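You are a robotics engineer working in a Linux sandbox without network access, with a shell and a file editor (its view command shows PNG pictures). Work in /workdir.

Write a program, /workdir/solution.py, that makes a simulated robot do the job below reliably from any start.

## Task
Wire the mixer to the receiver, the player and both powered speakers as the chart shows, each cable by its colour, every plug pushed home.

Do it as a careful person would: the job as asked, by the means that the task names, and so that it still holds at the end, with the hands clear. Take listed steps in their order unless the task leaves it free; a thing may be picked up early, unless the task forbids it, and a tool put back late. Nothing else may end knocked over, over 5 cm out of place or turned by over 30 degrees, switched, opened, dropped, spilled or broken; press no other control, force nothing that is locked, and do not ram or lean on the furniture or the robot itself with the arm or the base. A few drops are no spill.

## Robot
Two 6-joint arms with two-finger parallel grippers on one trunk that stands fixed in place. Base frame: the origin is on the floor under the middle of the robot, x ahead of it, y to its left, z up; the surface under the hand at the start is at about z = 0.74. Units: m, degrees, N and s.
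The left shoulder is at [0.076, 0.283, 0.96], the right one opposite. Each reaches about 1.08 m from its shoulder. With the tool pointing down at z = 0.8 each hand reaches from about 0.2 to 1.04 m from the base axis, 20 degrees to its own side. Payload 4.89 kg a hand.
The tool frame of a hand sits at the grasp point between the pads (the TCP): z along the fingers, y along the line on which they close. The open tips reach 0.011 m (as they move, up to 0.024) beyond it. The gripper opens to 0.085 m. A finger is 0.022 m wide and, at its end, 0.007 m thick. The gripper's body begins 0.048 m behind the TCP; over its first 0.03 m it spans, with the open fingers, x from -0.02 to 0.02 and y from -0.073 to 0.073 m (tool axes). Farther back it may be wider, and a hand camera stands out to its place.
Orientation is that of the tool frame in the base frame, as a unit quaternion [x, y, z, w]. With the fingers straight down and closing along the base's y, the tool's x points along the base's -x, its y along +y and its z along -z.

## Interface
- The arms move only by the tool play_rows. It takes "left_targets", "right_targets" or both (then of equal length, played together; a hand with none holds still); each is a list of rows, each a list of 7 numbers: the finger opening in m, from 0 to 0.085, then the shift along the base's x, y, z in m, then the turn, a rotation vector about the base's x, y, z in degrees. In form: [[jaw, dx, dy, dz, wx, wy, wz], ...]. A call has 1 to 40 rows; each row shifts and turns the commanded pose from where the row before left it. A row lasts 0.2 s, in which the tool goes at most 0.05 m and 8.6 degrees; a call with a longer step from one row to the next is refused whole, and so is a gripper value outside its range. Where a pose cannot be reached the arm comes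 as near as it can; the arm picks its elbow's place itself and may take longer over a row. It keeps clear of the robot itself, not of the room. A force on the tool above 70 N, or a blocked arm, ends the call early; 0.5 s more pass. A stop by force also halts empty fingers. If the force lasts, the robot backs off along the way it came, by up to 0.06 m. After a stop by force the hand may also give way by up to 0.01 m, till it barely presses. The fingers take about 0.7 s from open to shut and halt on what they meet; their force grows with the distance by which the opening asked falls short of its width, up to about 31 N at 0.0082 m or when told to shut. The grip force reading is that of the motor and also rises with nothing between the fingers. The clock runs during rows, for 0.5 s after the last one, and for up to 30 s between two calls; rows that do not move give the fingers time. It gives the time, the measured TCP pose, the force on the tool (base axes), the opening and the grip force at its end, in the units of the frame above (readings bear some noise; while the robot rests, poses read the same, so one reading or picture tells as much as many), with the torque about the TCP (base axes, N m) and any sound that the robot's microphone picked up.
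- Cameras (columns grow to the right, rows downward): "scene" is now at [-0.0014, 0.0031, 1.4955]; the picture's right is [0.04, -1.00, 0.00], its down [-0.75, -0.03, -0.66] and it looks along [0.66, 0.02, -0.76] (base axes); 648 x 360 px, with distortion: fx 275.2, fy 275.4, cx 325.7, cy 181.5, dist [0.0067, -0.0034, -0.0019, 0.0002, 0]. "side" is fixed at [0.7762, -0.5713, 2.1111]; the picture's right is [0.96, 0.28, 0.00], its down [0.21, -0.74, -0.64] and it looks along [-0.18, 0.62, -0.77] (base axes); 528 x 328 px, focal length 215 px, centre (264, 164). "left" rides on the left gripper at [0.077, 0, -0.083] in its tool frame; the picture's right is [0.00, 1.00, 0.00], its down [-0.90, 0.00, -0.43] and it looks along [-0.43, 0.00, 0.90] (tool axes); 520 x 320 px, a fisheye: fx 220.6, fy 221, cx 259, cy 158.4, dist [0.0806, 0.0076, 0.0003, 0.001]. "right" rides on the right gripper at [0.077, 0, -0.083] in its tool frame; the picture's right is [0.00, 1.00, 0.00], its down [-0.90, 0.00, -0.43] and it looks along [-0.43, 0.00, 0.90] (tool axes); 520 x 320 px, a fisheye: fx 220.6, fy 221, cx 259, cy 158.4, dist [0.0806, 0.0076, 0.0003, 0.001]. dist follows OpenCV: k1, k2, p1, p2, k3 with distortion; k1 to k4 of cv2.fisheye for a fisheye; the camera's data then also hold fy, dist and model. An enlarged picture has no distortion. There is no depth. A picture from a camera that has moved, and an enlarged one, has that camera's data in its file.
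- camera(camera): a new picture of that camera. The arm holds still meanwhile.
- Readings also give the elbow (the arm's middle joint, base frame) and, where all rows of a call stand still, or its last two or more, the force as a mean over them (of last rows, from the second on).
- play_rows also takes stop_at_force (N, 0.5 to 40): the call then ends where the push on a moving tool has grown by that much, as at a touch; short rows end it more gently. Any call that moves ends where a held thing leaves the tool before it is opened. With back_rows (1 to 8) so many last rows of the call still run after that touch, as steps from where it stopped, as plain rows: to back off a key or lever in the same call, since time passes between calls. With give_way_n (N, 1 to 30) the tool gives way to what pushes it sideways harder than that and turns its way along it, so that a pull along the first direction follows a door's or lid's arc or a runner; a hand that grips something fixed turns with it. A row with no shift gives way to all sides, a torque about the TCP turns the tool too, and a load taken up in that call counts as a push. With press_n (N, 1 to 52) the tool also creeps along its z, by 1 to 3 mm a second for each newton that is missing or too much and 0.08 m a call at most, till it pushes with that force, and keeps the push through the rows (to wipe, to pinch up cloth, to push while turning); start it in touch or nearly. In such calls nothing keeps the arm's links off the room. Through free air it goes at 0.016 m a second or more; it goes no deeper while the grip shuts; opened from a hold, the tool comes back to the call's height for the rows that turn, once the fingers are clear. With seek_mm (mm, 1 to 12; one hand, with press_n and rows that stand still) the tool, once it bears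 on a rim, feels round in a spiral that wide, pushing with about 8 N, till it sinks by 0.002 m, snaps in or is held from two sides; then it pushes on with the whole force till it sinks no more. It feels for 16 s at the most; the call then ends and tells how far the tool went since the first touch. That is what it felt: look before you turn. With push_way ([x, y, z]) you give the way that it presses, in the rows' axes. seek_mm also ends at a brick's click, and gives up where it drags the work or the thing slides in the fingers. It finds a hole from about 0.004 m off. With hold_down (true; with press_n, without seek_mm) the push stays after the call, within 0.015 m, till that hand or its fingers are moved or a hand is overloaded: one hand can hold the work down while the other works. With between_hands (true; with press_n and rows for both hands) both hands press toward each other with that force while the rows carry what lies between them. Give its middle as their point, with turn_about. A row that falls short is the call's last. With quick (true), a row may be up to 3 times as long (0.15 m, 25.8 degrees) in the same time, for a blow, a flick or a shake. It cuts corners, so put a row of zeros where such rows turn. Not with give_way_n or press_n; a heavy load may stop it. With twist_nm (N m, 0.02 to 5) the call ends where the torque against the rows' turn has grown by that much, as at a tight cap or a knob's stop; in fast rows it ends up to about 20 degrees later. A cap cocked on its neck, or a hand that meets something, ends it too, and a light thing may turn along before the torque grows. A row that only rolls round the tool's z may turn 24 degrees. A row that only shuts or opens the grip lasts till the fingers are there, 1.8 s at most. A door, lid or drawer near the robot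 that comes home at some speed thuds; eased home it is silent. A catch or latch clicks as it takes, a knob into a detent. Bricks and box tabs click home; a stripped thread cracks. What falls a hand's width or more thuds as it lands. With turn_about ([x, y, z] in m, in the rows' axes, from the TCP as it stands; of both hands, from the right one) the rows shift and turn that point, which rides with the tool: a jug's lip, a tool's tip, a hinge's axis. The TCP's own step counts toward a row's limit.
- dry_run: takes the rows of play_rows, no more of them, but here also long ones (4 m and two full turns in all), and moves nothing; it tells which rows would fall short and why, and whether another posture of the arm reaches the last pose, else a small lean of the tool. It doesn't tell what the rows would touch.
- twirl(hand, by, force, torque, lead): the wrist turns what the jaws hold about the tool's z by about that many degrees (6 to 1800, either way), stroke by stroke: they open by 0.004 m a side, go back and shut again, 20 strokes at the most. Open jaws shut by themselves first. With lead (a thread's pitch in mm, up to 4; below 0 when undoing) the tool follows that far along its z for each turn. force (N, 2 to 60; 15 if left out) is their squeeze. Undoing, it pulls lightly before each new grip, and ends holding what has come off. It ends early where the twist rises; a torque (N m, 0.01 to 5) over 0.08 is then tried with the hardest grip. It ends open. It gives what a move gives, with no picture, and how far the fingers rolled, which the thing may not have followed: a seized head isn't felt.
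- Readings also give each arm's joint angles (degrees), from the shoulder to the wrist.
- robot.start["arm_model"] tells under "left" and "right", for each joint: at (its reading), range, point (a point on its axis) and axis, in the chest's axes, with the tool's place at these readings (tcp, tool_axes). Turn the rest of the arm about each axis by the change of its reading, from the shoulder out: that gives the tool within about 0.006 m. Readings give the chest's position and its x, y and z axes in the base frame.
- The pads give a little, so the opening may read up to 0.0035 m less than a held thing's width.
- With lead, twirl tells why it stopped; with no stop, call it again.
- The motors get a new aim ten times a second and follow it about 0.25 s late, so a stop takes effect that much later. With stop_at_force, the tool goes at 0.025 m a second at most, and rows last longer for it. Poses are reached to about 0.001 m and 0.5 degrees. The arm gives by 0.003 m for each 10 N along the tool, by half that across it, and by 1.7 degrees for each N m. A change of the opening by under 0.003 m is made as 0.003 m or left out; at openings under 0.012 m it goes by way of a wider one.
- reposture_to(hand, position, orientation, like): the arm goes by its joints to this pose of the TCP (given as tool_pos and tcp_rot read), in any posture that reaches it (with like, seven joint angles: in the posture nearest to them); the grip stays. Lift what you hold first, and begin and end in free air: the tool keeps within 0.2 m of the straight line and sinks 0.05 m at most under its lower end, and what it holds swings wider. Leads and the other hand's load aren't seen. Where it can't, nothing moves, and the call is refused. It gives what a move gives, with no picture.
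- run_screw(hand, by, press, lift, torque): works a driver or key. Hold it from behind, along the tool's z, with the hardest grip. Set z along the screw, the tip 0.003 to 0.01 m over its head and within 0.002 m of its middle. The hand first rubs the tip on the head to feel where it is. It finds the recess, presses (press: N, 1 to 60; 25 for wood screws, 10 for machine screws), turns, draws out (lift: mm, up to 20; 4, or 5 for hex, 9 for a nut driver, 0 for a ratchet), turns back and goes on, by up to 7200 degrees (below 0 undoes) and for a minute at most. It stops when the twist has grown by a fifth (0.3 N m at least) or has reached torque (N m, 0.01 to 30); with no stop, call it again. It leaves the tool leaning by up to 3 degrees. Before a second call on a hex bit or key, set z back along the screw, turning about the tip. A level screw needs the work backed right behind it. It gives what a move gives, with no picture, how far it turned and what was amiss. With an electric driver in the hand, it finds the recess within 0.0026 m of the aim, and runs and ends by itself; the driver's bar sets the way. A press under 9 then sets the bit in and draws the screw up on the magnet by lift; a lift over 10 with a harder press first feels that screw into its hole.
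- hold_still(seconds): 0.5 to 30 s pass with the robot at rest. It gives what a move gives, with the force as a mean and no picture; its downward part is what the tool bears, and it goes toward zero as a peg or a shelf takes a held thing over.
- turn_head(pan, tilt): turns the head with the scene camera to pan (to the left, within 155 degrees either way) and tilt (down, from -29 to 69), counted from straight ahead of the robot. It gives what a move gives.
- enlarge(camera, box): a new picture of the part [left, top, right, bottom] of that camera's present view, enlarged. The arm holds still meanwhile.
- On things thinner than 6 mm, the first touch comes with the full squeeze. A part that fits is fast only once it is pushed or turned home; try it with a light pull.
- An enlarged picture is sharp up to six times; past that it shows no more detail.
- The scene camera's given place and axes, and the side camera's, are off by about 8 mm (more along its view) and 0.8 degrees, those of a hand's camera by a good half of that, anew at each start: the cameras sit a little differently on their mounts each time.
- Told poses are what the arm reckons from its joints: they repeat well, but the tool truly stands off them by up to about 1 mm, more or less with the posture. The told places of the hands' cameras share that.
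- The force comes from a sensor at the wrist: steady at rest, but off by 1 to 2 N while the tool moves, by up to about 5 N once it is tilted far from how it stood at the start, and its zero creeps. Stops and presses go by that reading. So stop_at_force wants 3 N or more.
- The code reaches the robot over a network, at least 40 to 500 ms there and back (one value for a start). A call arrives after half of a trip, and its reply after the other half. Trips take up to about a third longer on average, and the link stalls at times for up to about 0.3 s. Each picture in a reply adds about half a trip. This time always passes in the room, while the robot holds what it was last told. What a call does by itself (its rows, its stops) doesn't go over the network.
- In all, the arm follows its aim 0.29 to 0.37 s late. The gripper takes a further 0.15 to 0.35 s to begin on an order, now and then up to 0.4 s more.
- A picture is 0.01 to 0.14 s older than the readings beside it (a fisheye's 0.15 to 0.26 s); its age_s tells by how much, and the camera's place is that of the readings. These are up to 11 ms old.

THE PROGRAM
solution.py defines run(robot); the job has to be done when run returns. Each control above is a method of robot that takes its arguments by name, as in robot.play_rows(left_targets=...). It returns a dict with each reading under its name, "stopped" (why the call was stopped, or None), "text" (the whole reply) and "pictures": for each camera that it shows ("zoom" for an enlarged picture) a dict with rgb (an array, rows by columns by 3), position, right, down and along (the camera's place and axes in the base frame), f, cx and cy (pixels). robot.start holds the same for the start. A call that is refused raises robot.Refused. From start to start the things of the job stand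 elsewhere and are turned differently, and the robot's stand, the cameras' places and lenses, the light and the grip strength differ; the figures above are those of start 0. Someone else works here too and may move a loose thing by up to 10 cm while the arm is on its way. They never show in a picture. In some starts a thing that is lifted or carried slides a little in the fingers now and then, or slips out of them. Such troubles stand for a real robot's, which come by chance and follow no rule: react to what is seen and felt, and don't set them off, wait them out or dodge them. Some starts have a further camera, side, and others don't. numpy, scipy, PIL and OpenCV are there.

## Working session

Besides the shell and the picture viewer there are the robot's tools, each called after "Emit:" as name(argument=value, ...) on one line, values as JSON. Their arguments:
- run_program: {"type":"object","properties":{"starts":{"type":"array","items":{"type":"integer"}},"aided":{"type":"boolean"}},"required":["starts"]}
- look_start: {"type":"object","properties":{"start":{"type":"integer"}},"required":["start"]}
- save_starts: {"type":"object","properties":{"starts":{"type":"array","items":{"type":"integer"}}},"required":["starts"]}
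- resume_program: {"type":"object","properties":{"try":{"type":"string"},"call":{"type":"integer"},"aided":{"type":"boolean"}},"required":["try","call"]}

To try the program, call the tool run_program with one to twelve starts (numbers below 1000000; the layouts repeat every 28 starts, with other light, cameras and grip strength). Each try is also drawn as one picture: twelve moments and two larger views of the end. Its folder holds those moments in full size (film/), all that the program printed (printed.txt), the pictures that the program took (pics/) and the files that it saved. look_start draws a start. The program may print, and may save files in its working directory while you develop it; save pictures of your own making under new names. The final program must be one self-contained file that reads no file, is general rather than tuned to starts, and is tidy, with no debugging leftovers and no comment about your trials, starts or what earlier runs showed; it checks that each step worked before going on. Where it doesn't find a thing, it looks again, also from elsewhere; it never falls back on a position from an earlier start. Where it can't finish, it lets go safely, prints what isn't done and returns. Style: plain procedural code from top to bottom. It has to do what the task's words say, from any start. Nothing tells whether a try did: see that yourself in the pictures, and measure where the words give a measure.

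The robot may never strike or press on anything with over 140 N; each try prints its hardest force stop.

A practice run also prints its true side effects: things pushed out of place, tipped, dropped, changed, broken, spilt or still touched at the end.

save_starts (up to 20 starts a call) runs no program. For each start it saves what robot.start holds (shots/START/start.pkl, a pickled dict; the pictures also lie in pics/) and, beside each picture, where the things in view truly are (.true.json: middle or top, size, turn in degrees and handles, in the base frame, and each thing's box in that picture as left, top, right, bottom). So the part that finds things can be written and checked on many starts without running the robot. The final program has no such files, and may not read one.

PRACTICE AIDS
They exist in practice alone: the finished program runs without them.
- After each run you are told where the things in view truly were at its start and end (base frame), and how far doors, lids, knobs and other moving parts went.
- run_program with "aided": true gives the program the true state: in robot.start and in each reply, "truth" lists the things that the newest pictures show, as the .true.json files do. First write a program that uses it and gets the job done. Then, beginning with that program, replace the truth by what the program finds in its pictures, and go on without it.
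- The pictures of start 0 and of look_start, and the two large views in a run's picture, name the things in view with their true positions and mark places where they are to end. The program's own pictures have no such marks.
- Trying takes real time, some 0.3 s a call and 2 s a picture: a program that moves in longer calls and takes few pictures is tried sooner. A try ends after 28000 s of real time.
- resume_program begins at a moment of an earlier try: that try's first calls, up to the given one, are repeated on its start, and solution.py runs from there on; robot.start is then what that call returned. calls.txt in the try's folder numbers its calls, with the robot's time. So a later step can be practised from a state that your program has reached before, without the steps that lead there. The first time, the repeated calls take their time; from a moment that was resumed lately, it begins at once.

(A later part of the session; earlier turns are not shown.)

```bash
cd /workdir && cat src/d_plugs.py
```

```text
# ---------------------------------------------------------------- seeing cables and plugs

PLAIN, COLOURED, BLACK = range(3)


def outline(sides, arcs):
    """Edge points of a plug: distance from the tip, radius, angle round the axis from the
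    viewer's side, the outward normal along the axis and across it, and what lies inside the edge."""
    rows = []
    for front, back, front_radius, back_radius, sort in sides:
        normal = unit([back_radius - front_radius, back - front])
        count = round((back - front) / 3)
        for share in (np.arange(count) + 0.5) / count:
            rows += [(front + share * (back - front), front_radius + share * (back_radius - front_radius),
                      angle, *normal, sort) for angle in (-90, 90)]
    for place, radius, forward, sort, count in arcs:
        rows += [(place, radius, angle, forward, 0, sort) for angle in np.linspace(-55, 55, count)]
    return np.array(rows) * [0.001, 0.001, np.pi / 180, 1, 1, 1]


# Distances run from the tip: to the middle of the coloured body, and as far as the socket takes it.
XLR = {"length": 0.052, "middle": 0.028, "depth": 0.015, "radius": 0.0095,
       "spine": np.arange(23, 66, 3) / 1000,
       "shape": np.array([(4, 8.5), (9, 8.5), (14, 9), (19, 9.5), (24, 9.5), (29, 9.5), (34, 9.5), (39, 8),
                          (44, 6), (49, 5.5)]) / 1000,
       "outline": outline([(0, 17, 8.5, 8.5, PLAIN), (18.5, 21.3, 9.5, 9.5, COLOURED), (22.3, 36, 8.9, 8.5, COLOURED),
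                           (36, 42, 8.5, 5.3, COLOURED), (42, 52.5, 5.3, 4.6, COLOURED)],
                          [(0, 8.5, 1, PLAIN, 5), (14.9, 8.4, 1, BLACK, 5), (16.9, 8.4, -1, BLACK, 5),
                           (17, 8.5, 1, COLOURED, 5)])}
JACK = {"length": 0.07, "middle": 0.045, "depth": 0.029, "radius": 0.007,
        "spine": np.array([36, 39, 42, 45, 48, 51, 54, 76, 79]) / 1000,
        "shape": np.array([(3, 3.2), (9, 3.2), (15, 3.2), (21, 3.2), (27, 3.2), (34, 7), (39, 7), (45, 7), (51, 7),
                           (56, 7), (65, 4.5)]) / 1000,
        "outline": outline([(3, 27, 3.2, 3.2, PLAIN), (30, 59, 6.9, 6.8, COLOURED), (62, 70, 4.1, 3.3, BLACK)],
                           [(1, 2, 1, PLAIN, 2), (30, 6.9, 1, COLOURED, 6), (60, 6.3, -1, COLOURED, 6)])}
KIND = {colour: JACK if colour == "purple" else XLR for colour in WIRING}
CABLE_RADIUS = 0.0025
SURE = 0.36


def plug_middle(plug):
    return plug["tip"] - KIND[plug["colour"]]["middle"] * plug["axis"]


def plug_balls(plugs):
    balls = [np.zeros((0, 4))]
    for plug in plugs:
        back, radius = KIND[plug["colour"]]["shape"].T
        balls.append(as_balls(plug["tip"] - back[:, None] * plug["axis"], radius))
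    return np.concatenate(balls)


def ramp(value, low, high):
    return np.clip((value - low) / (high - low), 0, 1)


def colour_maps(world, view):
    """For each cable colour, and for grey, how well each pixel fits it, from 0 to 1."""
    if "maps" not in view:
        rgb = cv2.GaussianBlur(view["rgb"], (0, 0), 0.7) * world["gains"][view["hand"]]
        most, least = rgb.max(-1), rgb.min(-1)
        red, green, blue = np.moveaxis(rgb, -1, 0) / (most + 10)
        tint = (most - least) / (most + 10)
        width = int(0.03 * view["scale"]) | 1
        ground = cv2.morphologyEx(least, cv2.MORPH_OPEN, np.ones((width, width), np.uint8))
        view["shade"] = np.log(rgb[..., ::2] + 20)
        view["maps"] = {
            "purple": ramp(np.minimum(red, blue) - green, 0.04, 0.16),
            "green": ramp(green - np.maximum(red, blue), 0.05, 0.25),
            "yellow": ramp(green - blue, 0.3, 0.44) * ramp(np.abs(red - green - 0.12), 0.22, 0.14),
            "orange": ramp(red - green, 0.28, 0.39) * ramp(green - blue, 0.1, 0.18),
            "white": (ramp(tint, 0.31, 0.2) * ramp(red - blue, -0.06, -0.01)
                      * ramp(least / np.percentile(most, 97), 0.27, 0.46) * ramp(ground / (least + 1), 0.95, 0.78)),
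            "grey": np.maximum(ramp(tint, 0.29, 0.15), ramp(blue - red, 0, 0.05) * ramp(blue - red, 0.45, 0.35))}
    return view["maps"]


def long_pieces(points, pitch):
    """Those of the points that hang together over more than a plug's length."""
    if not len(points):
        return points
    cells = np.round((points - points.min(0)) / pitch).astype(int)
    filled = np.zeros(cells.max(0) + 1, bool)
    filled[tuple(cells.T)] = True
    pieces = ndimage.label(filled, np.ones((3, 3, 3)))[0]
    spans = np.array([[part.stop - part.start for part in box] for box in ndimage.find_objects(pieces)])
    return points[(np.linalg.norm(spans, axis=1) * pitch > 0.06)[pieces[tuple(cells.T)] - 1]]


def trace_cables(world, views, middle, reach, pitch=0.0035):
    """For each colour the points about middle that have it in all pictures that show them."""
    table = table_height(world)
    steps = np.arange(-reach, reach, pitch)
    heights = np.arange(table + CABLE_RADIUS, min(table + 0.3, middle[2] + reach), pitch)
    points = np.stack(np.meshgrid(middle[0] + steps, heights, middle[1] + steps, indexing="ij"), -1)
    points = points[..., [0, 2, 1]].reshape(-1, len(steps), 3)
    labels = []
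    for view in views:
        maps = np.array([colour_maps(world, view)[colour] for colour in WIRING])
        label = np.where(maps.max(0) > 0.5, maps.argmax(0) + 1, 0).astype(np.uint8)
        label = np.where(label, label, cv2.dilate(label, np.ones((int(0.003 * view["scale"]) | 1,) * 2)))
        pixels = np.clip(project(world, view, points), -9, 9999).astype(np.float32)
        labels.append(cv2.remap(label, pixels, None, cv2.INTER_NEAREST))
    likely = np.count_nonzero(labels, axis=0) >= 2
    points, labels = points[likely], np.array(labels)[:, likely]
    seen = np.array([in_sight(world, view, points) for view in views])
    possible = ~np.any(seen & (labels == 0), 0) & (gap_to_solids(world, as_balls(points, 0.001)) > 0)
    cables = {colour: points[possible & (np.sum(seen & (labels == k + 1), 0) >= 2)] for k, colour in enumerate(WIRING)}
    white = as_balls(cables["white"], 0.006)
    on_print = (gap_to_solids(world, white) < 0) & (white[:, 2] > table + 0.02)
    on_control = gap_to_balls(white, fixed_balls(world)) < 0
    cables["white"] = long_pieces(cables["white"][~on_print & ~on_control], pitch)
    return cables


def centre_line(world, views, colour, cable, plugs):
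    """As few of a traced cable's points as account for what the pictures show of it beside its plugs."""
    if not len(cable):
        return cable
    merit = 0.4 * (cable[:, 2] < table_height(world) + 0.004)
    pixels, fresh, needed, kept = [], [], -1, []
    for view in views:
        eye, seen = camera_pose(world, view)[:3, 3], in_sight(world, view, cable)
        pixels.append(project(world, view, cable) / view["scale"])
        blurred = cv2.GaussianBlur(colour_maps(world, view)[colour], (0, 0), 0.002 * view["scale"])
        merit = merit + seen * ndimage.map_coordinates(blurred, view["scale"] * pixels[-1].T[::-1], order=1)
        needed = needed + seen
        for ball in plug_balls(plugs):
            seen = seen & (np.linalg.norm(np.cross(ball[:3] - eye, unit(cable - eye)), axis=1) > ball[3] + 0.003)
        fresh.append(seen)
    pixels, fresh = np.array(pixels), np.array(fresh)
    while np.any(fresh.sum(0) >= needed):
        kept.append(np.argmax(np.where(fresh.sum(0) >= needed, merit, -1)))
        fresh &= np.linalg.norm(pixels - pixels[:, kept[-1], None], axis=-1) > 0.006
    return cable[kept]


def edge_points(world, view, colour, tips, axes):
    """The outlines of plugs as this camera sees them: points and their outward directions."""
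    back, radius, angle, forward, outward, _ = KIND[colour]["outline"].T[:, :, None]
    sight = unit(camera_pose(world, view)[:3, 3] - tips + KIND[colour]["middle"] * axes)
    near = across(sight, axes)
    slant = np.maximum(np.sum(near * sight, 1), 0.4)[:, None, None]
    radial = np.cos(angle) * near[:, None] + np.sin(angle) * np.cross(axes, near)[:, None]
    return (tips[:, None] - back * axes[:, None] + radius * radial, forward * axes[:, None] / slant + outward * radial)


def edge_fit(world, view, colour, tips, axes, gap):
    """How well each outline point of each plug lies on an edge of the right sort, within gap."""
    maps, sort = colour_maps(world, view), KIND[colour]["outline"][:, 5]
    if view.get("layers for") != colour:
        view["layers for"], view["layers"] = colour, np.dstack([maps[colour], maps["grey"], view["shade"]])
    points, normals = edge_points(world, view, colour, tips, axes)
    gap = max(gap, 1.2 / view["scale"])
    inner, outer = (sample(view["layers"], project(world, view, points + by * normals))
                    for by in (-np.where(sort == BLACK, min(gap, 0.001), gap)[:, None], gap))
    change = outer[..., 2:] - inner[..., 2:]
    size = np.abs(change).sum(-1)
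    contrast = size / (size + 0.4)
    plain = contrast * (0.4 + 0.6 * inner[..., 1]) - (colour != "white") * inner[..., 0]
    coloured = inner[..., 0] * (0.7 + 0.4 * contrast) - 0.6 * outer[..., 0]
    if view["close"]:
        coloured = plain if colour == "white" else (coloured + contrast) / 2
    return np.choose(sort.astype(int), [plain, coloured, change.sum(-1) / (size + 0.4)])


def outline_shown(world, view, plug):
    return in_sight(world, view, edge_points(world, view, plug["colour"], plug["tip"][None], plug["axis"][None])[0][0])


def likeness(world, views, plug):
    """How well the pictures show this plug: its outline, and its colour all along its body and lead."""
    colour, kind = plug["colour"], KIND[plug["colour"]]
    spine = plug["tip"] - kind["spine"][:, None] * plug["axis"]
    score, count, filled = 0, 8, [[1.0]]
    for view in views:
        slant = np.linalg.norm(np.cross(unit(camera_pose(world, view)[:3, 3] - plug["tip"]), plug["axis"]))
        weight, gap = outline_shown(world, view, plug) * ramp(slant, 0.2, 0.7), 0.0005 if view["close"] else 0.0014
        score += edge_fit(world, view, colour, plug["tip"][None], plug["axis"][None], gap)[0] @ weight
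        count += weight.sum()
        if not view["close"]:
            fill = sample(colour_maps(world, view)[colour], project(world, view, spine[None]))[0]
            filled.append(fill[in_sight(world, view, spine)])
    return score / count * np.concatenate(filled).mean()


def fit_plug(world, views, plug, shift, tilt, cost=None):
    """The plug near the given one (within about shift in m and tilt in degrees) that fits the pictures best."""
    colour, middle, axis = plug["colour"], plug_middle(plug), plug["axis"]
    reach, chance = KIND[colour]["middle"], np.random.default_rng(0)
    weights = [outline_shown(world, view, plug) for view in views]
    spread = np.diag([shift] * 3 + [np.radians(tilt)] * 3) ** 2
    for gap in np.geomspace(min(shift, 0.003), 0.0003, 12):
        trials = np.r_[middle, axis] + chance.normal(size=(240, 6)) @ np.linalg.cholesky(spread + 1e-12 * np.eye(6)).T
        trials[:, 3:] = unit(trials[:, 3:])
        tips = trials[:, :3] + reach * trials[:, 3:]
        score = sum(edge_fit(world, view, colour, tips, trials[:, 3:], gap) @ weight
                    for view, weight in zip(views, weights))
        if cost:
            score = score - cost(tips, trials[:, 3:])
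        best = trials[np.argsort(score)[-24:]]
        spread = 0.25 * spread + 0.75 * np.cov(best.T)
        middle, axis = best[:, :3].mean(0), unit(best[:, 3:].mean(0))
    plug = {**plug, "tip": middle + reach * axis, "axis": axis}
    return {**plug, "quality": likeness(world, views, plug)}


def match_plug(world, view, plug, normal, shift, tilt):
    """Slides and turns a plug in the plane with this normal until it fits one close picture best."""
    colour, pivot = plug["colour"], KIND[plug["colour"]]["depth"] + 0.005
    along, chance = across(plug["axis"], normal), np.random.default_rng(0)
    weight, span = outline_shown(world, view, plug), np.array([shift, shift, np.radians(tilt)])

    def place(moves):
        axes = Rotation.from_rotvec(moves[:, 2:] * normal).apply(plug["axis"])
        return plug["tip"] + pivot * (axes - plug["axis"]) + moves[:, :2] @ [along, np.cross(normal, along)], axes

    moves = chance.normal(size=(4000, 3)) * span
    for gap in (0.0011, 0.0007, 0.0005, 0.0004, 0.0003, 0.0002):
        score = edge_fit(world, view, colour, *place(moves), gap) @ weight - 0.4 * np.linalg.norm(moves / span, axis=1)
        best = moves[np.argsort(score)[-50:]]
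        moves = np.repeat(best, 16, 0) + chance.normal(size=(800, 3)) * gap * [0.6, 0.6, 30]
    tips, axes = place(np.median(best, 0)[None])
    plug = {**plug, "tip": tips[0], "axis": axes[0]}
    return {**plug, "quality": likeness(world, [view], plug)}


def find_plugs(world, views, colour, cable):
    """The plugs of one colour along a traced cable, the surest first."""
    if not len(cable):
        return []
    kind, thickness = KIND[colour], []
    for view in views:
        mask = (cv2.GaussianBlur(colour_maps(world, view)[colour], (0, 0), 0.001 * view["scale"]) > 0.4)
        depth = cv2.distanceTransform(mask.astype(np.uint8), cv2.DIST_L2, 5)
        pixels = ndimage.map_coordinates(depth, project(world, view, cable).T[::-1], order=1)
        thickness.append(pixels * carry(np.linalg.inv(camera_pose(world, view)), cable)[:, 2] / view["focal"][0])
    bulk = np.minimum(thickness, 0.01).sum(0) * (np.sort(thickness, 0)[-2] > 0.0042)
    bulk *= gap_to_solids(world, as_balls(cable, 0.004)) > 0
    axes, found = unit(np.random.default_rng(0).normal(size=(1200, 3))), []
    while bulk.max() > 0 and len(found) < 10:
        middle = cable[np.argmax(bulk)]
        bulk[np.linalg.norm(cable - middle, axis=1) < 0.014] = 0
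        tips = middle + (kind["middle"] + np.resize([-0.005, 0, 0.005], len(axes)))[:, None] * axes
        best = np.argmax(sum(edge_fit(world, view, colour, tips, axes, 0.0035).sum(1) for view in views))
        guesses = [{"colour": colour, "tip": tips[best], "axis": axes[best]},
                   {"colour": colour, "tip": tips[best] - 2 * kind["middle"] * axes[best], "axis": -axes[best]}]
        plug = max((fit_plug(world, views, guess, 0.003, 9) for guess in guesses), key=lambda plug: plug["quality"])
        if plug["quality"] > 0.5:
            bulk[gap_to_balls(as_balls(cable, 0.003), plug_balls([plug])) < 0] = 0
        found.append(plug)
    plugs = []
    for plug in sorted(found, key=lambda plug: -plug["quality"]):
        balls = plug_balls([plug])
        if (plug["quality"] > SURE and gap_to_solids(world, balls).min() > -0.005
                and gap_to_balls(balls, np.concatenate([plug_balls(plugs), fixed_balls(world)])).min() > -0.007):
            plugs.append(plug)
    return plugs


def read_gender(world, view, plug):
    """Tells an XLR plug's gender from its face: black inside for male, grey for female; else None."""
    known, sight = plug["tip"], camera_pose(world, view)[:3, 3] - plug["tip"]
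    plug = fit_plug(world, [view], plug, 0.001, 1.5, lambda tips, axes: ((tips - known) @ unit(sight) / 0.0005) ** 2)
    near = across(sight, plug["axis"])
    face = plane_grid(plug["tip"], near, np.cross(near, plug["axis"]), 0.009, 0.0005)
    radius = np.linalg.norm(face - plug["tip"], axis=-1)
    if (plug["quality"] < 0.25 or angle_between(sight, plug["axis"]) > 64
            or not in_sight(world, view, face[radius < 0.008]).all()):
        return None
    shade = sample(view["rgb"], project(world, view, face)).mean(-1)
    inside = (radius < 0.005) & ((face - plug["tip"]) @ near > -0.001)
    share = np.percentile(shade[inside], 40) / np.percentile(shade[(radius > 0.0065) & (radius < 0.009)], 75)
    R.say('gender share', round(share, 3))  # dev
    return "male" if share < 0.13 else "female" if 0.2 < share < 0.75 else None
```

```bash
cd /workdir && cat src/e_move.py src/f_plan.py
```

```text
# ---------------------------------------------------------------- moving

OPEN = 0.085


def tool_pose(world, hand):
    reading = world["reading"]
    return make_pose(reading[hand + "_tool_pos"], Rotation.from_quat(reading[hand + "_tcp_rot"]).as_matrix())


def standing_arm(world, hand):
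    return arm_balls(world, hand, tool_pose(world, hand)[None], world["reading"][hand + "_width"])[0]


def play(world, hand, steps, **options):
    """Plays steps (shift and turn) at the hand's present opening; returns why it stopped, or None."""
    for first in range(0, len(steps), 40):
        rows = [[world["jaw"][hand], *map(float, step)] for step in steps[first:first + 40]]
        world["reading"] = world["robot"].play_rows(**{hand + "_targets": rows}, **options)
        world["heard"] += " ".join(re.findall("heard:.*", world["reading"]["text"]))
        if world["reading"]["stopped"]:
            break
    return world["reading"]["stopped"]


def set_jaw(world, hand, width):
    world["jaw"][hand] = float(width)
    play(world, hand, np.zeros((3, 6)))


def follow(world, hand, poses, pace=0.045, **options):
    """Moves straight from pose to pose, by at most pace (m) a row; returns why it stopped, or None."""
    steps, last = [], tool_pose(world, hand)
    for pose in poses:
        shift, rotation = step_between(last, pose)
        count = int(max(np.linalg.norm(shift) / pace, np.linalg.norm(rotation) / 8.4)) + 1
        steps += [np.r_[shift, rotation] / count] * count
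        last = pose
    return play(world, hand, steps + [np.zeros(6)], **options)


def outer_plug(pose, plug):
    """A plug given in a pose's own frame, in the outer frame."""
    return {**plug, "tip": carry(pose, plug["tip"]), "axis": pose[:3, :3] @ plug["axis"]}


def room_at(world, hand, poses, jaw):
    """For each pose the gap (m) that the fingers keep from all that is fixed, the gap that the rest
    of the arm keeps, and the joint angles; the gaps are below zero where it can't be reached."""
    angles, spare, links = solve_arm(world["arms"][hand], poses)
    fingers = finger_balls(jaw)
    balls = np.concatenate([place_balls(poses, np.concatenate([fingers, hand_balls(jaw)])), links], 1)
    gaps = np.minimum(gap_to_solids(world, balls), gap_to_balls(balls, fixed_balls(world)))
    gaps[spare < 3] = -1
    return gaps[:, :len(fingers)].min(1), gaps[:, len(fingers):].min(1), angles


def brushing(world, balls, ignore=None):
    """For each pose's balls, how deep (m) they reach into the cables; plugged cables count more."""
    depth = np.zeros(len(balls))
    for colour, points in world["cables"].items():
        if colour != ignore:
            plugged = sum(socket in world["seated"] for socket in WIRING[colour])
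            depth += (1 + plugged) * np.maximum(-gap_to_balls(balls, as_balls(points, CABLE_RADIUS)).min(1), 0)
    return depth


def routes(world, hand, start, goal):
    """Ways from start to goal as stacks of poses, the short ones first."""
    arm = world["arms"][hand]
    first, last = solve_arm(arm, np.array([start, goal]))[0]
    a, b = start[:3, 3], goal[:3, 3]
    turning = angle_between(*np.array([start, goal])[:, :3, :3].swapaxes(1, 2)).max() + 0.3 * np.abs(last - first).max()
    corners = [(a, b)]
    for rise, back in ((0, 0), (0.04, 0), (0.04, 0.05), (0.1, 0), (0.08, 0.11), (0.16, 0.05), (0.22, 0.15)):
        height = max(min(a[2], b[2]) + rise, min(max(a[2], b[2]) + rise, 1.12))
        corners.append([np.array([p[0] - back, p[1], max(p[2], height)]) for p in (a, b)])
    for over_a, over_b in corners:
        poses = []
        for p, q, low, high in ((a, over_a, 0, 0), (over_a, over_b, 0, 1), (over_b, b, 1, 1)):
            count = int(np.ceil(max(np.linalg.norm(q - p) / 0.03, (high - low) * turning / 8)))
            for share in np.linspace(0, 1, count + 1)[1:]:
                angles = first + (low + share * (high - low)) * (last - first)
                poses.append(make_pose(p + share * (q - p), tool_axes(arm, angles)))
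        yield np.array(poses[:-1] + [goal])


def best_route(world, hand, goal):
    """The best free way to a pose and the gap that it keeps from the other arm, or None."""
    start, jaw, held = tool_pose(world, hand), world["reading"][hand + "_width"], world["held"].get(hand)
    other, best = standing_arm(world, OTHER[hand]), (np.inf, None)
    for poses in routes(world, hand, start, goal):
        poses = np.concatenate([[start], poses])
        fingers, rest, angles = room_at(world, hand, poses, jaw)
        balls, gap = arm_balls(world, hand, poses, jaw), np.minimum(fingers, rest)
        if held:
            load = place_balls(poses, plug_balls([held]))
            balls = np.concatenate([balls, load], 1)
            gap = np.min([gap, gap_to_solids(world, load).min(1),
                          gap_to_balls(load, fixed_balls(world)).min(1)], 0)
        gone = np.r_[0, np.cumsum(np.linalg.norm(np.diff(poses[:, :3, 3], axis=0), axis=1))]
        wanted = np.minimum(0.018, np.minimum(max(gap[0], -0.005) + 0.2 * gone, gap[-1] + 0.2 * (gone[-1] - gone)))
        if np.any(gap[1:] < wanted[1:] - 0.002) or gap[-1] < 0 or np.abs(np.diff(angles, axis=0)).max() > 45:
            continue
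        apart = gap_to_balls(balls[1:], other).min()
        cost = gone[-1] + 10 * brushing(world, balls, held and held["colour"]).sum() + 0.5 * (apart < 0.03)
        if cost < best[0]:
            best = cost, (poses[1:], apart)
    return best[1]


def travel(world, hand, goal, make_room=True):
    """Takes a hand to a pose by a free way, parking the other if need be; tells whether it got there."""
    route = best_route(world, hand, goal)
    if route and route[1] < 0.03 and make_room and park(world, OTHER[hand]):
        route = best_route(world, hand, goal)
    if not route or route[1] < 0.015:
        return False
    follow(world, hand, route[0])
    shift, rotation = step_between(tool_pose(world, hand), goal)
    return np.linalg.norm(shift) < 0.008 and np.linalg.norm(rotation) < 4


def park(world, hand):
    rest = make_pose([0.4, 0.52 * SIDE[hand], 1.1], turn(UP, 20 * SIDE[hand]) @ turn(LEFT, 180))
    return travel(world, hand, rest, make_room=False)


# ---------------------------------------------------------------- looking

def snapshot(world, hand, target, radius):
    """An enlarged picture of what lies within radius of target, or None if that is out of view."""
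    lens, tool = world["lenses"][hand], tool_pose(world, hand)
    local = carry(np.linalg.inv(tool @ world["mount"][hand]), target)
    size, middle = np.array(lens["rgb"].shape[1::-1]), to_pixels(lens, local)
    if np.any(middle < 0) or np.any(middle > size) or local[2] < 0.02:
        return None
    half = int(np.clip(lens["focal"][0] * np.arctan(radius / np.linalg.norm(local)), 28, size[1] / 2 - 1))
    corner = np.clip(middle - half, 0, size - 2 * half).astype(int)
    reply = world["robot"].enlarge(camera=hand, box=[*corner.tolist(), *(corner + 2 * half).tolist()])
    view = read_view(reply["pictures"]["zoom"], hand, tool)
    view["scale"], view["close"] = view["focal"][0] / local[2], radius < 0.07
    view["arms"] = np.concatenate([standing_arm(world, side) for side in HANDS])
    return view


def view_poses(target, way, distance, within):
    """Tool poses that show the target, clear of the fingers, from up to within degrees off way."""
    first, second = side_axes(way)
    ways = [way] + [turn(first * np.cos(k) + second * np.sin(k), off) @ way
                    for off in np.linspace(0, within, 4)[1:] for k in np.arange(8) * np.pi / 4]
    poses, costs = [], []
    rolls = np.array([make_pose(0, turn(UP, roll) @ turn(AHEAD, -10)) for roll in range(0, 360, 20)])
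    for direction, farther in itertools.product(ways, (1, 1.25, 1.6)):
        frame = make_pose(target + farther * distance * direction, np.stack([*side_axes(-direction), -direction], 1))
        poses.append(frame @ rolls @ np.linalg.inv(CAMERA_MOUNT))
        costs += [angle_between(direction, way) / 15 + 3 * (farther - 1)] * len(rolls)
    return np.concatenate(poses), np.array(costs)


def look(world, hands, target, radius, way, distance, within=25):
    """Brings one of the hands' cameras to about distance from the target, on the side that way
    points to, and returns its enlarged picture; None where no such view can be had."""
    poses, costs = view_poses(target, unit(way), distance, within)
    eyes, options = carry(poses, CAMERA_MOUNT[:3, 3]), []
    for hand in hands:
        arm, other = world["arms"][hand], standing_arm(world, OTHER[hand])
        angles, spare, _ = solve_arm(arm, poses)
        cost = costs + np.abs(angles - solve_arm(arm, tool_pose(world, hand)[None])[0]).max(1) / 70
        cost += np.abs(angles[:, 5]) / 200
        usable = np.flatnonzero((spare > 8) & line_is_free(world, eyes, target, other))
        usable = usable[np.argsort(cost[usable])[:400]]
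        if len(usable):
            balls = arm_balls(world, hand, poses[usable], OPEN)
            free = np.minimum(gap_to_solids(world, balls), gap_to_balls(balls, other) - 0.01).min(1) > 0.04
            free &= brushing(world, balls + [0, 0, 0, 0.015]) == 0
            options += [(cost[k], hand, k) for k in usable[free]]
    for _, hand, k in sorted(options)[:18:3]:
        if travel(world, hand, poses[k], make_room=len(hands) > 1):
            return snapshot(world, hand, target, radius)
    return None


# ---------------------------------------------------------------- finding the equipment

def blobs(mask, grid, least, most):
    count, _, stats, middles = cv2.connectedComponentsWithStats(mask.astype(np.uint8))
    return [grid[round(middles[k, 1]), round(middles[k, 0])] for k in range(1, count) if least <= stats[k, 4] <= most]


def spot_mixer(world, view):
    """The mixer's rough pose from its row of two red and two blue knobs, or None."""
    knob = np.array(DEVICES["mixer"]["marks"]["knob 0"][1])
    grid = plane_grid(np.array([0.6, 0, TABLE_Z + MIXER_HEIGHT + knob[2]]), AHEAD, LEFT, 0.55, 0.0015)
    red, green, blue = np.moveaxis(sample(cv2.GaussianBlur(view["rgb"], (0, 0), 1), project(world, view, grid)), -1, 0)
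    reds = blobs((red > 1.5 * green + 15) & (green < 1.4 * blue + 10), grid, 12, 100)
    blues = blobs(blue > 1.3 * red + 25, grid, 12, 100)
    for first, last in itertools.product(reds, blues):
        row = first - last
        if (abs(np.linalg.norm(row) - 0.12) < 0.012
                and np.linalg.norm(reds - (first - row / 3), axis=1).min() < 0.004
                and np.linalg.norm(blues - (last + row / 3), axis=1).min() < 0.004):
            axes = np.stack([np.cross(unit(row), UP), unit(row), UP], 1)
            return make_pose((first + last) / 2 - axes @ (knob - 0.06 * LEFT), axes)
    return None


def find_mixer(world):
    """Draws both hands back and up, then looks over the table until the mixer shows."""
    for side, yaw in ((0.2, -20), (0.2, 10), (0.35, -45), (0.35, 20)):
        for hand in HANDS:
            axes = turn(UP, yaw * SIDE[hand]) @ turn(LEFT, 160)
            follow(world, hand, [make_pose([0.46, side * SIDE[hand], 1.08], axes)])
        for hand in HANDS:
            target = carry(tool_pose(world, hand) @ CAMERA_MOUNT, [0, 0, 0.4])
            pose = spot_mixer(world, snapshot(world, hand, target - 0.12 * SIDE[hand] * LEFT, 0.33))
            if pose is not None:
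                world["devices"]["mixer"] = pose
                return True
    return False


def survey_equipment(world):
    """Measures every device's place and, with them, how the cameras truly sit; returns those not found."""
    axes, shots = world["devices"]["mixer"][:3, :3], []

    def shoot(hands, names, radius, way, distance):
        middle = np.mean([socket_of(world, mark)[0] for name in names for mark in DEVICES[name]["marks"]], 0)
        view = look(world, hands, middle + 0.004 * axes @ unit(way), radius, axes @ way, distance)
        shots.extend((view, name) for name in names if view)

    def fit():
        sightings = []
        for reach in (0.025, 0.01):
            sightings = [seen for view, name in shots for seen in find_marks(world, view, name, reach)]
            if sightings:
                adjust(world, sightings)
        views = {name: {id(seen[2]) for seen in sightings if seen[0] == name} for name in DEVICES}
        return sightings, [name for name in DEVICES if len(views[name]) < (4 if name == "mixer" else 2)]

    for hand in HANDS:
        other = OTHER[hand]
        for way in ((-1, -0.5 * SIDE[other], 0.8), (-1, 0.4 * SIDE[other], 0.8)):
            shoot([other], [other + " speaker"], 0.075, way, 0.28)
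        for way in ((-0.6, 0.1 * SIDE[hand], 1), (0.1, 0.7 * SIDE[hand], 1), (0.2, -0.3 * SIDE[hand], 1)):
            shoot([hand], ["mixer"], 0.135, way, 0.24)
        shoot([hand], ["receiver", "player"], 0.1, (-1, 0.5 * SIDE[hand], 0.8), 0.26)
        park(world, hand)
    sightings, missing = fit()
    for way in ((-1, 0, 1.2), (-1, 0.7, 0.6), (-1, -0.7, 0.6)):
        for name in missing:
            shoot(HANDS, [name], 0.13, way, 0.3)
        if missing:
            sightings, missing = fit()
    if "mixer" not in missing:
        balance_colours(world, sightings)
    return missing


# ---------------------------------------------------------------- planning grips

WORKING_LEANS = (36, 46, 56, 66)
STANDOFF = 0.045


def plug_frame(plug):
    """The pose with its origin at the plug's tip and its z along the plug."""
    return make_pose(plug["tip"], np.stack([*side_axes(plug["axis"]), plug["axis"]], 1))


def plug_shift(old, new):
    """The shortest motion that takes one pose of a plug to another."""
    rotation = turn(np.cross(old["axis"], new["axis"]), angle_between(old["axis"], new["axis"]))
    return make_pose(new["tip"] - rotation @ old["tip"], rotation)


def seated_plug(world, colour, socket):
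    mouth, way = socket_of(world, socket)
    return {"colour": colour, "tip": mouth + KIND[colour]["depth"] * way, "axis": way}


def backed_off(poses, by):
    return shifted(poses, -by * poses[..., :3, 2])


def clutter_near(world, plug):
    """Points of the cables and loose plugs round a plug, without the plug itself and its own lead."""
    kind, points = KIND[plug["colour"]], [np.zeros((0, 3))]
    lead = as_balls(plug["tip"] - (kind["length"] + np.array([[0.002], [0.01], [0.018]])) * plug["axis"], 0.01)
    for colour, cable in world["cables"].items():
        points.append(cable[gap_to_balls(as_balls(cable, 0.0), lead) > 0] if colour == plug["colour"] else cable)
    for other in itertools.chain(*world["plugs"].values()):
        if np.linalg.norm(plug_middle(other) - plug_middle(plug)) > 0.01:
            balls, (up, side) = plug_balls([other]), side_axes(other["axis"])
            points += [balls[:, :3] + (balls[:, 3:] - CABLE_RADIUS) * way for way in (up, side, -side)]
    points = np.concatenate(points)
    return points[np.linalg.norm(points - plug_middle(plug), axis=1) < 0.1]


def caught_by_fingers(poses, jaws, points):
    """For each pose, how many of the points lie between the fingers or in their way."""
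    local = carry(np.linalg.inv(poses), points)
    return np.sum((np.abs(local[..., 0]) < 0.0135) & (np.abs(local[..., 1]) < np.reshape(jaws, (-1, 1)) / 2 + 0.009)
                  & (local[..., 2] < 0.025) & (local[..., 2] > -0.05), 1)


def grips_on(world, plug, leans, fronts):
    """Grips on a plug, the best for each side and lean, as (cost, pose, jaw, lean). lean is the angle of the
    tool to the plug, front the distance of the fingers from its tip, bite how far they reach past its axis."""
    axis, width = plug["axis"], 2 * KIND[plug["colour"]]["radius"]
    up, side = side_axes(axis)
    ways = list(itertools.product(leans, [-8, 8, *range(-180, 180, 15)]))
    depths = list(itertools.product(fronts, [0.015, 0.013, 0.011, *np.arange(0.0098, 0.003, -0.0007)], (0.013, 0.006)))
    lean, roll, front, bite, slack = np.array([way + depth for way in ways for depth in depths]).T[..., None]
    sin, cos = np.abs(np.sin(np.radians(lean))), np.cos(np.radians(lean))
    out = np.cos(np.radians(roll)) * up + np.sin(np.radians(roll)) * side
    z, x = cos * axis - sin * out, np.sign(lean) * (sin * axis + cos * out)
    end = plug["tip"] - (front + 0.011 * sin) * axis - (bite - 0.011 * np.abs(cos)) * out
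    poses = np.tile(np.eye(4), (len(end), 1, 1))
    poses[:, :3] = np.stack([x, np.cross(z, x), z, end - tip_reach(width) * z], -1)
    jaws = width + slack[:, 0]
    cost = (0.012 / bite[:, 0]) ** 2 + 0.005 / slack[:, 0] + caught_by_fingers(poses, jaws, clutter_near(world, plug))
    for jaw in np.unique(jaws):
        balls = place_balls(poses[jaws == jaw], np.concatenate([finger_balls(width), finger_balls(jaw)]))
        gap = np.minimum(gap_to_solids(world, balls), gap_to_balls(balls, fixed_balls(world))).min(1)
        cost[jaws == jaw] += np.where(gap > 0.0002, 0, np.inf)
    best = cost.reshape(len(ways), -1).argmin(1) + np.arange(len(ways)) * len(depths)
    return [(cost[k], poses[k], jaws[k], lean[k, 0]) for k in best if np.isfinite(cost[k])]


def arm_costs(world, hand, poses, jaw, ignore=None):
    """What it costs to bring the hand along its z to each pose; endless where that can't be done."""
    cost = np.zeros(len(poses))
    for stack in (poses, backed_off(poses, STANDOFF)):
        fingers, rest, angles = room_at(world, hand, stack, jaw)
        cost += np.where((rest > 0.002) & (fingers > -0.0005), ramp(rest, 0.008, 0.002), np.inf)
        cost += 60 * brushing(world, place_balls(stack, hand_balls(jaw)), ignore)
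        cost += ramp(solve_arm(world["arms"][hand], stack)[1], 18, 3) + np.abs(angles[:, 0]) / 120
    return cost


def seat_poses(world, hand, held, socket):
    """Tool poses, all round, that hold the plug home in the socket, and what each costs."""
    home = seated_plug(world, held["colour"], socket)
    rolls = np.array([make_pose(0, turn(UP, roll)) for roll in range(0, 360, 10)])
    poses = plug_frame(home) @ rolls @ np.linalg.inv(plug_frame(held))
    jaw = 2 * KIND[held["colour"]]["radius"] + 0.008
    others = np.concatenate([np.zeros((0, 3))] + [p for c, p in world["cables"].items() if c != held["colour"]])
    others = others[np.linalg.norm(others - home["tip"], axis=1) < 0.12]
    usual = angle_between(across(-poses[:, :3, 2], home["axis"]), side_axes(home["axis"])[0])
    return poses, (arm_costs(world, hand, poses, jaw, held["colour"]) + caught_by_fingers(poses, jaw, others) / 2
                   + usual / 60)


def plan_grips(world, plug, socket):
    """Grips from which the plug can go straight into the socket, as (cost, hand, pose, jaw), the best first."""
    grips = grips_on(world, plug, WORKING_LEANS, [KIND[plug["colour"]]["depth"] + 0.004])
    plans = []
    for hand, lean in itertools.product(HANDS, WORKING_LEANS):
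        some = [grip for grip in grips if grip[3] == lean]
        if some:
            costs, poses, jaws, _ = map(np.array, zip(*some))
            held = outer_plug(np.linalg.inv(poses[np.argmin(costs)]), plug)
            costs += arm_costs(world, hand, poses, jaws.min()) + seat_poses(world, hand, held, socket)[1].min()
            plans += [(cost + abs(lean - 48) / 15, hand, pose, jaw) for cost, pose, jaw in zip(costs, poses, jaws)]
    return sorted((plan for plan in plans if np.isfinite(plan[0])), key=lambda plan: plan[0])


def plan_any_grips(world, plug):
    """Grips that will do to carry the plug somewhere else, the best first."""
    kind = KIND[plug["colour"]]
    grips = grips_on(world, plug, (46, 66, 90, 114, -66, -90, -114, -134), kind["middle"] - np.array([0.011, 0.019]))
    if not grips:
        return []
    costs, poses, jaws, _ = map(np.array, zip(*grips))
    plans = [(cost, hand, pose, jaw) for hand in HANDS
             for cost, pose, jaw in zip(costs + arm_costs(world, hand, poses, jaws.min()), poses, jaws)]
    return sorted((plan for plan in plans if np.isfinite(plan[0])), key=lambda plan: plan[0])


def resting_places(world, plug, socket):
    """Poses of the plug on the open table from which a hand could take it to the socket, with their costs."""
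    colour, kind, mixer = plug["colour"], KIND[plug["colour"]], world["devices"]["mixer"]
    spots = carry(mixer, [(x, y, kind["radius"] - MIXER_HEIGHT) for x in np.arange(-0.12, 0.15, 0.04)
                          for y in np.arange(-0.42, 0.43, 0.04)])
    others = as_balls(np.concatenate([np.zeros((0, 3))] + [p for c, p in world["cables"].items() if c != colour]), 0.0)
    free = gap_to_solids(world, as_balls(spots + 0.04 * UP, 0.044)) > 0
    free &= gap_to_balls(as_balls(spots, 0.045), others) > 0
    for end in WIRING[colour]:
        if end in world["seated"]:
            free &= np.linalg.norm(spots - socket_of(world, end)[0], axis=1) < (0.36 if colour == "white" else 0.27)
    rests = [{**plug, "axis": axis, "tip": spot + kind["middle"] * axis}
             for spot in spots[free] for axis in (turn(UP, k) @ AHEAD for k in range(0, 360, 30))]
    if not rests:
        return [], []
    frames = np.array([plug_frame(rest) for rest in rests])
    bare = {**world, "cables": {}, "plugs": {}}
    _, pose, jaw, _ = min(grips_on(bare, rests[0], [46], [kind["depth"] + 0.004]), key=lambda grip: grip[0])
    held, poses = outer_plug(np.linalg.inv(pose), rests[0]), frames @ np.linalg.inv(frames[0]) @ pose
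    costs = np.min([arm_costs(world, hand, poses, jaw, colour) + seat_poses(world, hand, held, socket)[1].min()
                    for hand in HANDS], 0)
    lead = place_balls(frames, np.array([(0.02, 0, -back, 0.02) for back in (0.07, 0.1, 0.13, 0.16)]))
    return rests, costs + 0.5 * np.sum(gap_to_solids(world, lead) < 0, 1)


def plan_rest(world, hand, held, places):
    """The cost and tool pose of the best of the places on which to lay a held plug."""
    rests, costs = places
    side = across(-UP, held["axis"])
    frame = make_pose(held["tip"], np.stack([side, np.cross(held["axis"], side), held["axis"]], 1))
    poses = shifted(np.array([plug_frame(rest) for rest in rests]) @ np.linalg.inv(frame), 0.002 * UP)
    jaw = 2 * KIND[held["colour"]]["radius"] + 0.008
    poses[:, 2, 3] += np.maximum(0.002 - gap_to_solids(world, place_balls(poses, finger_balls(jaw))).min(1), 0)
    return poses, costs + arm_costs(world, hand, poses, jaw, held["colour"])
```

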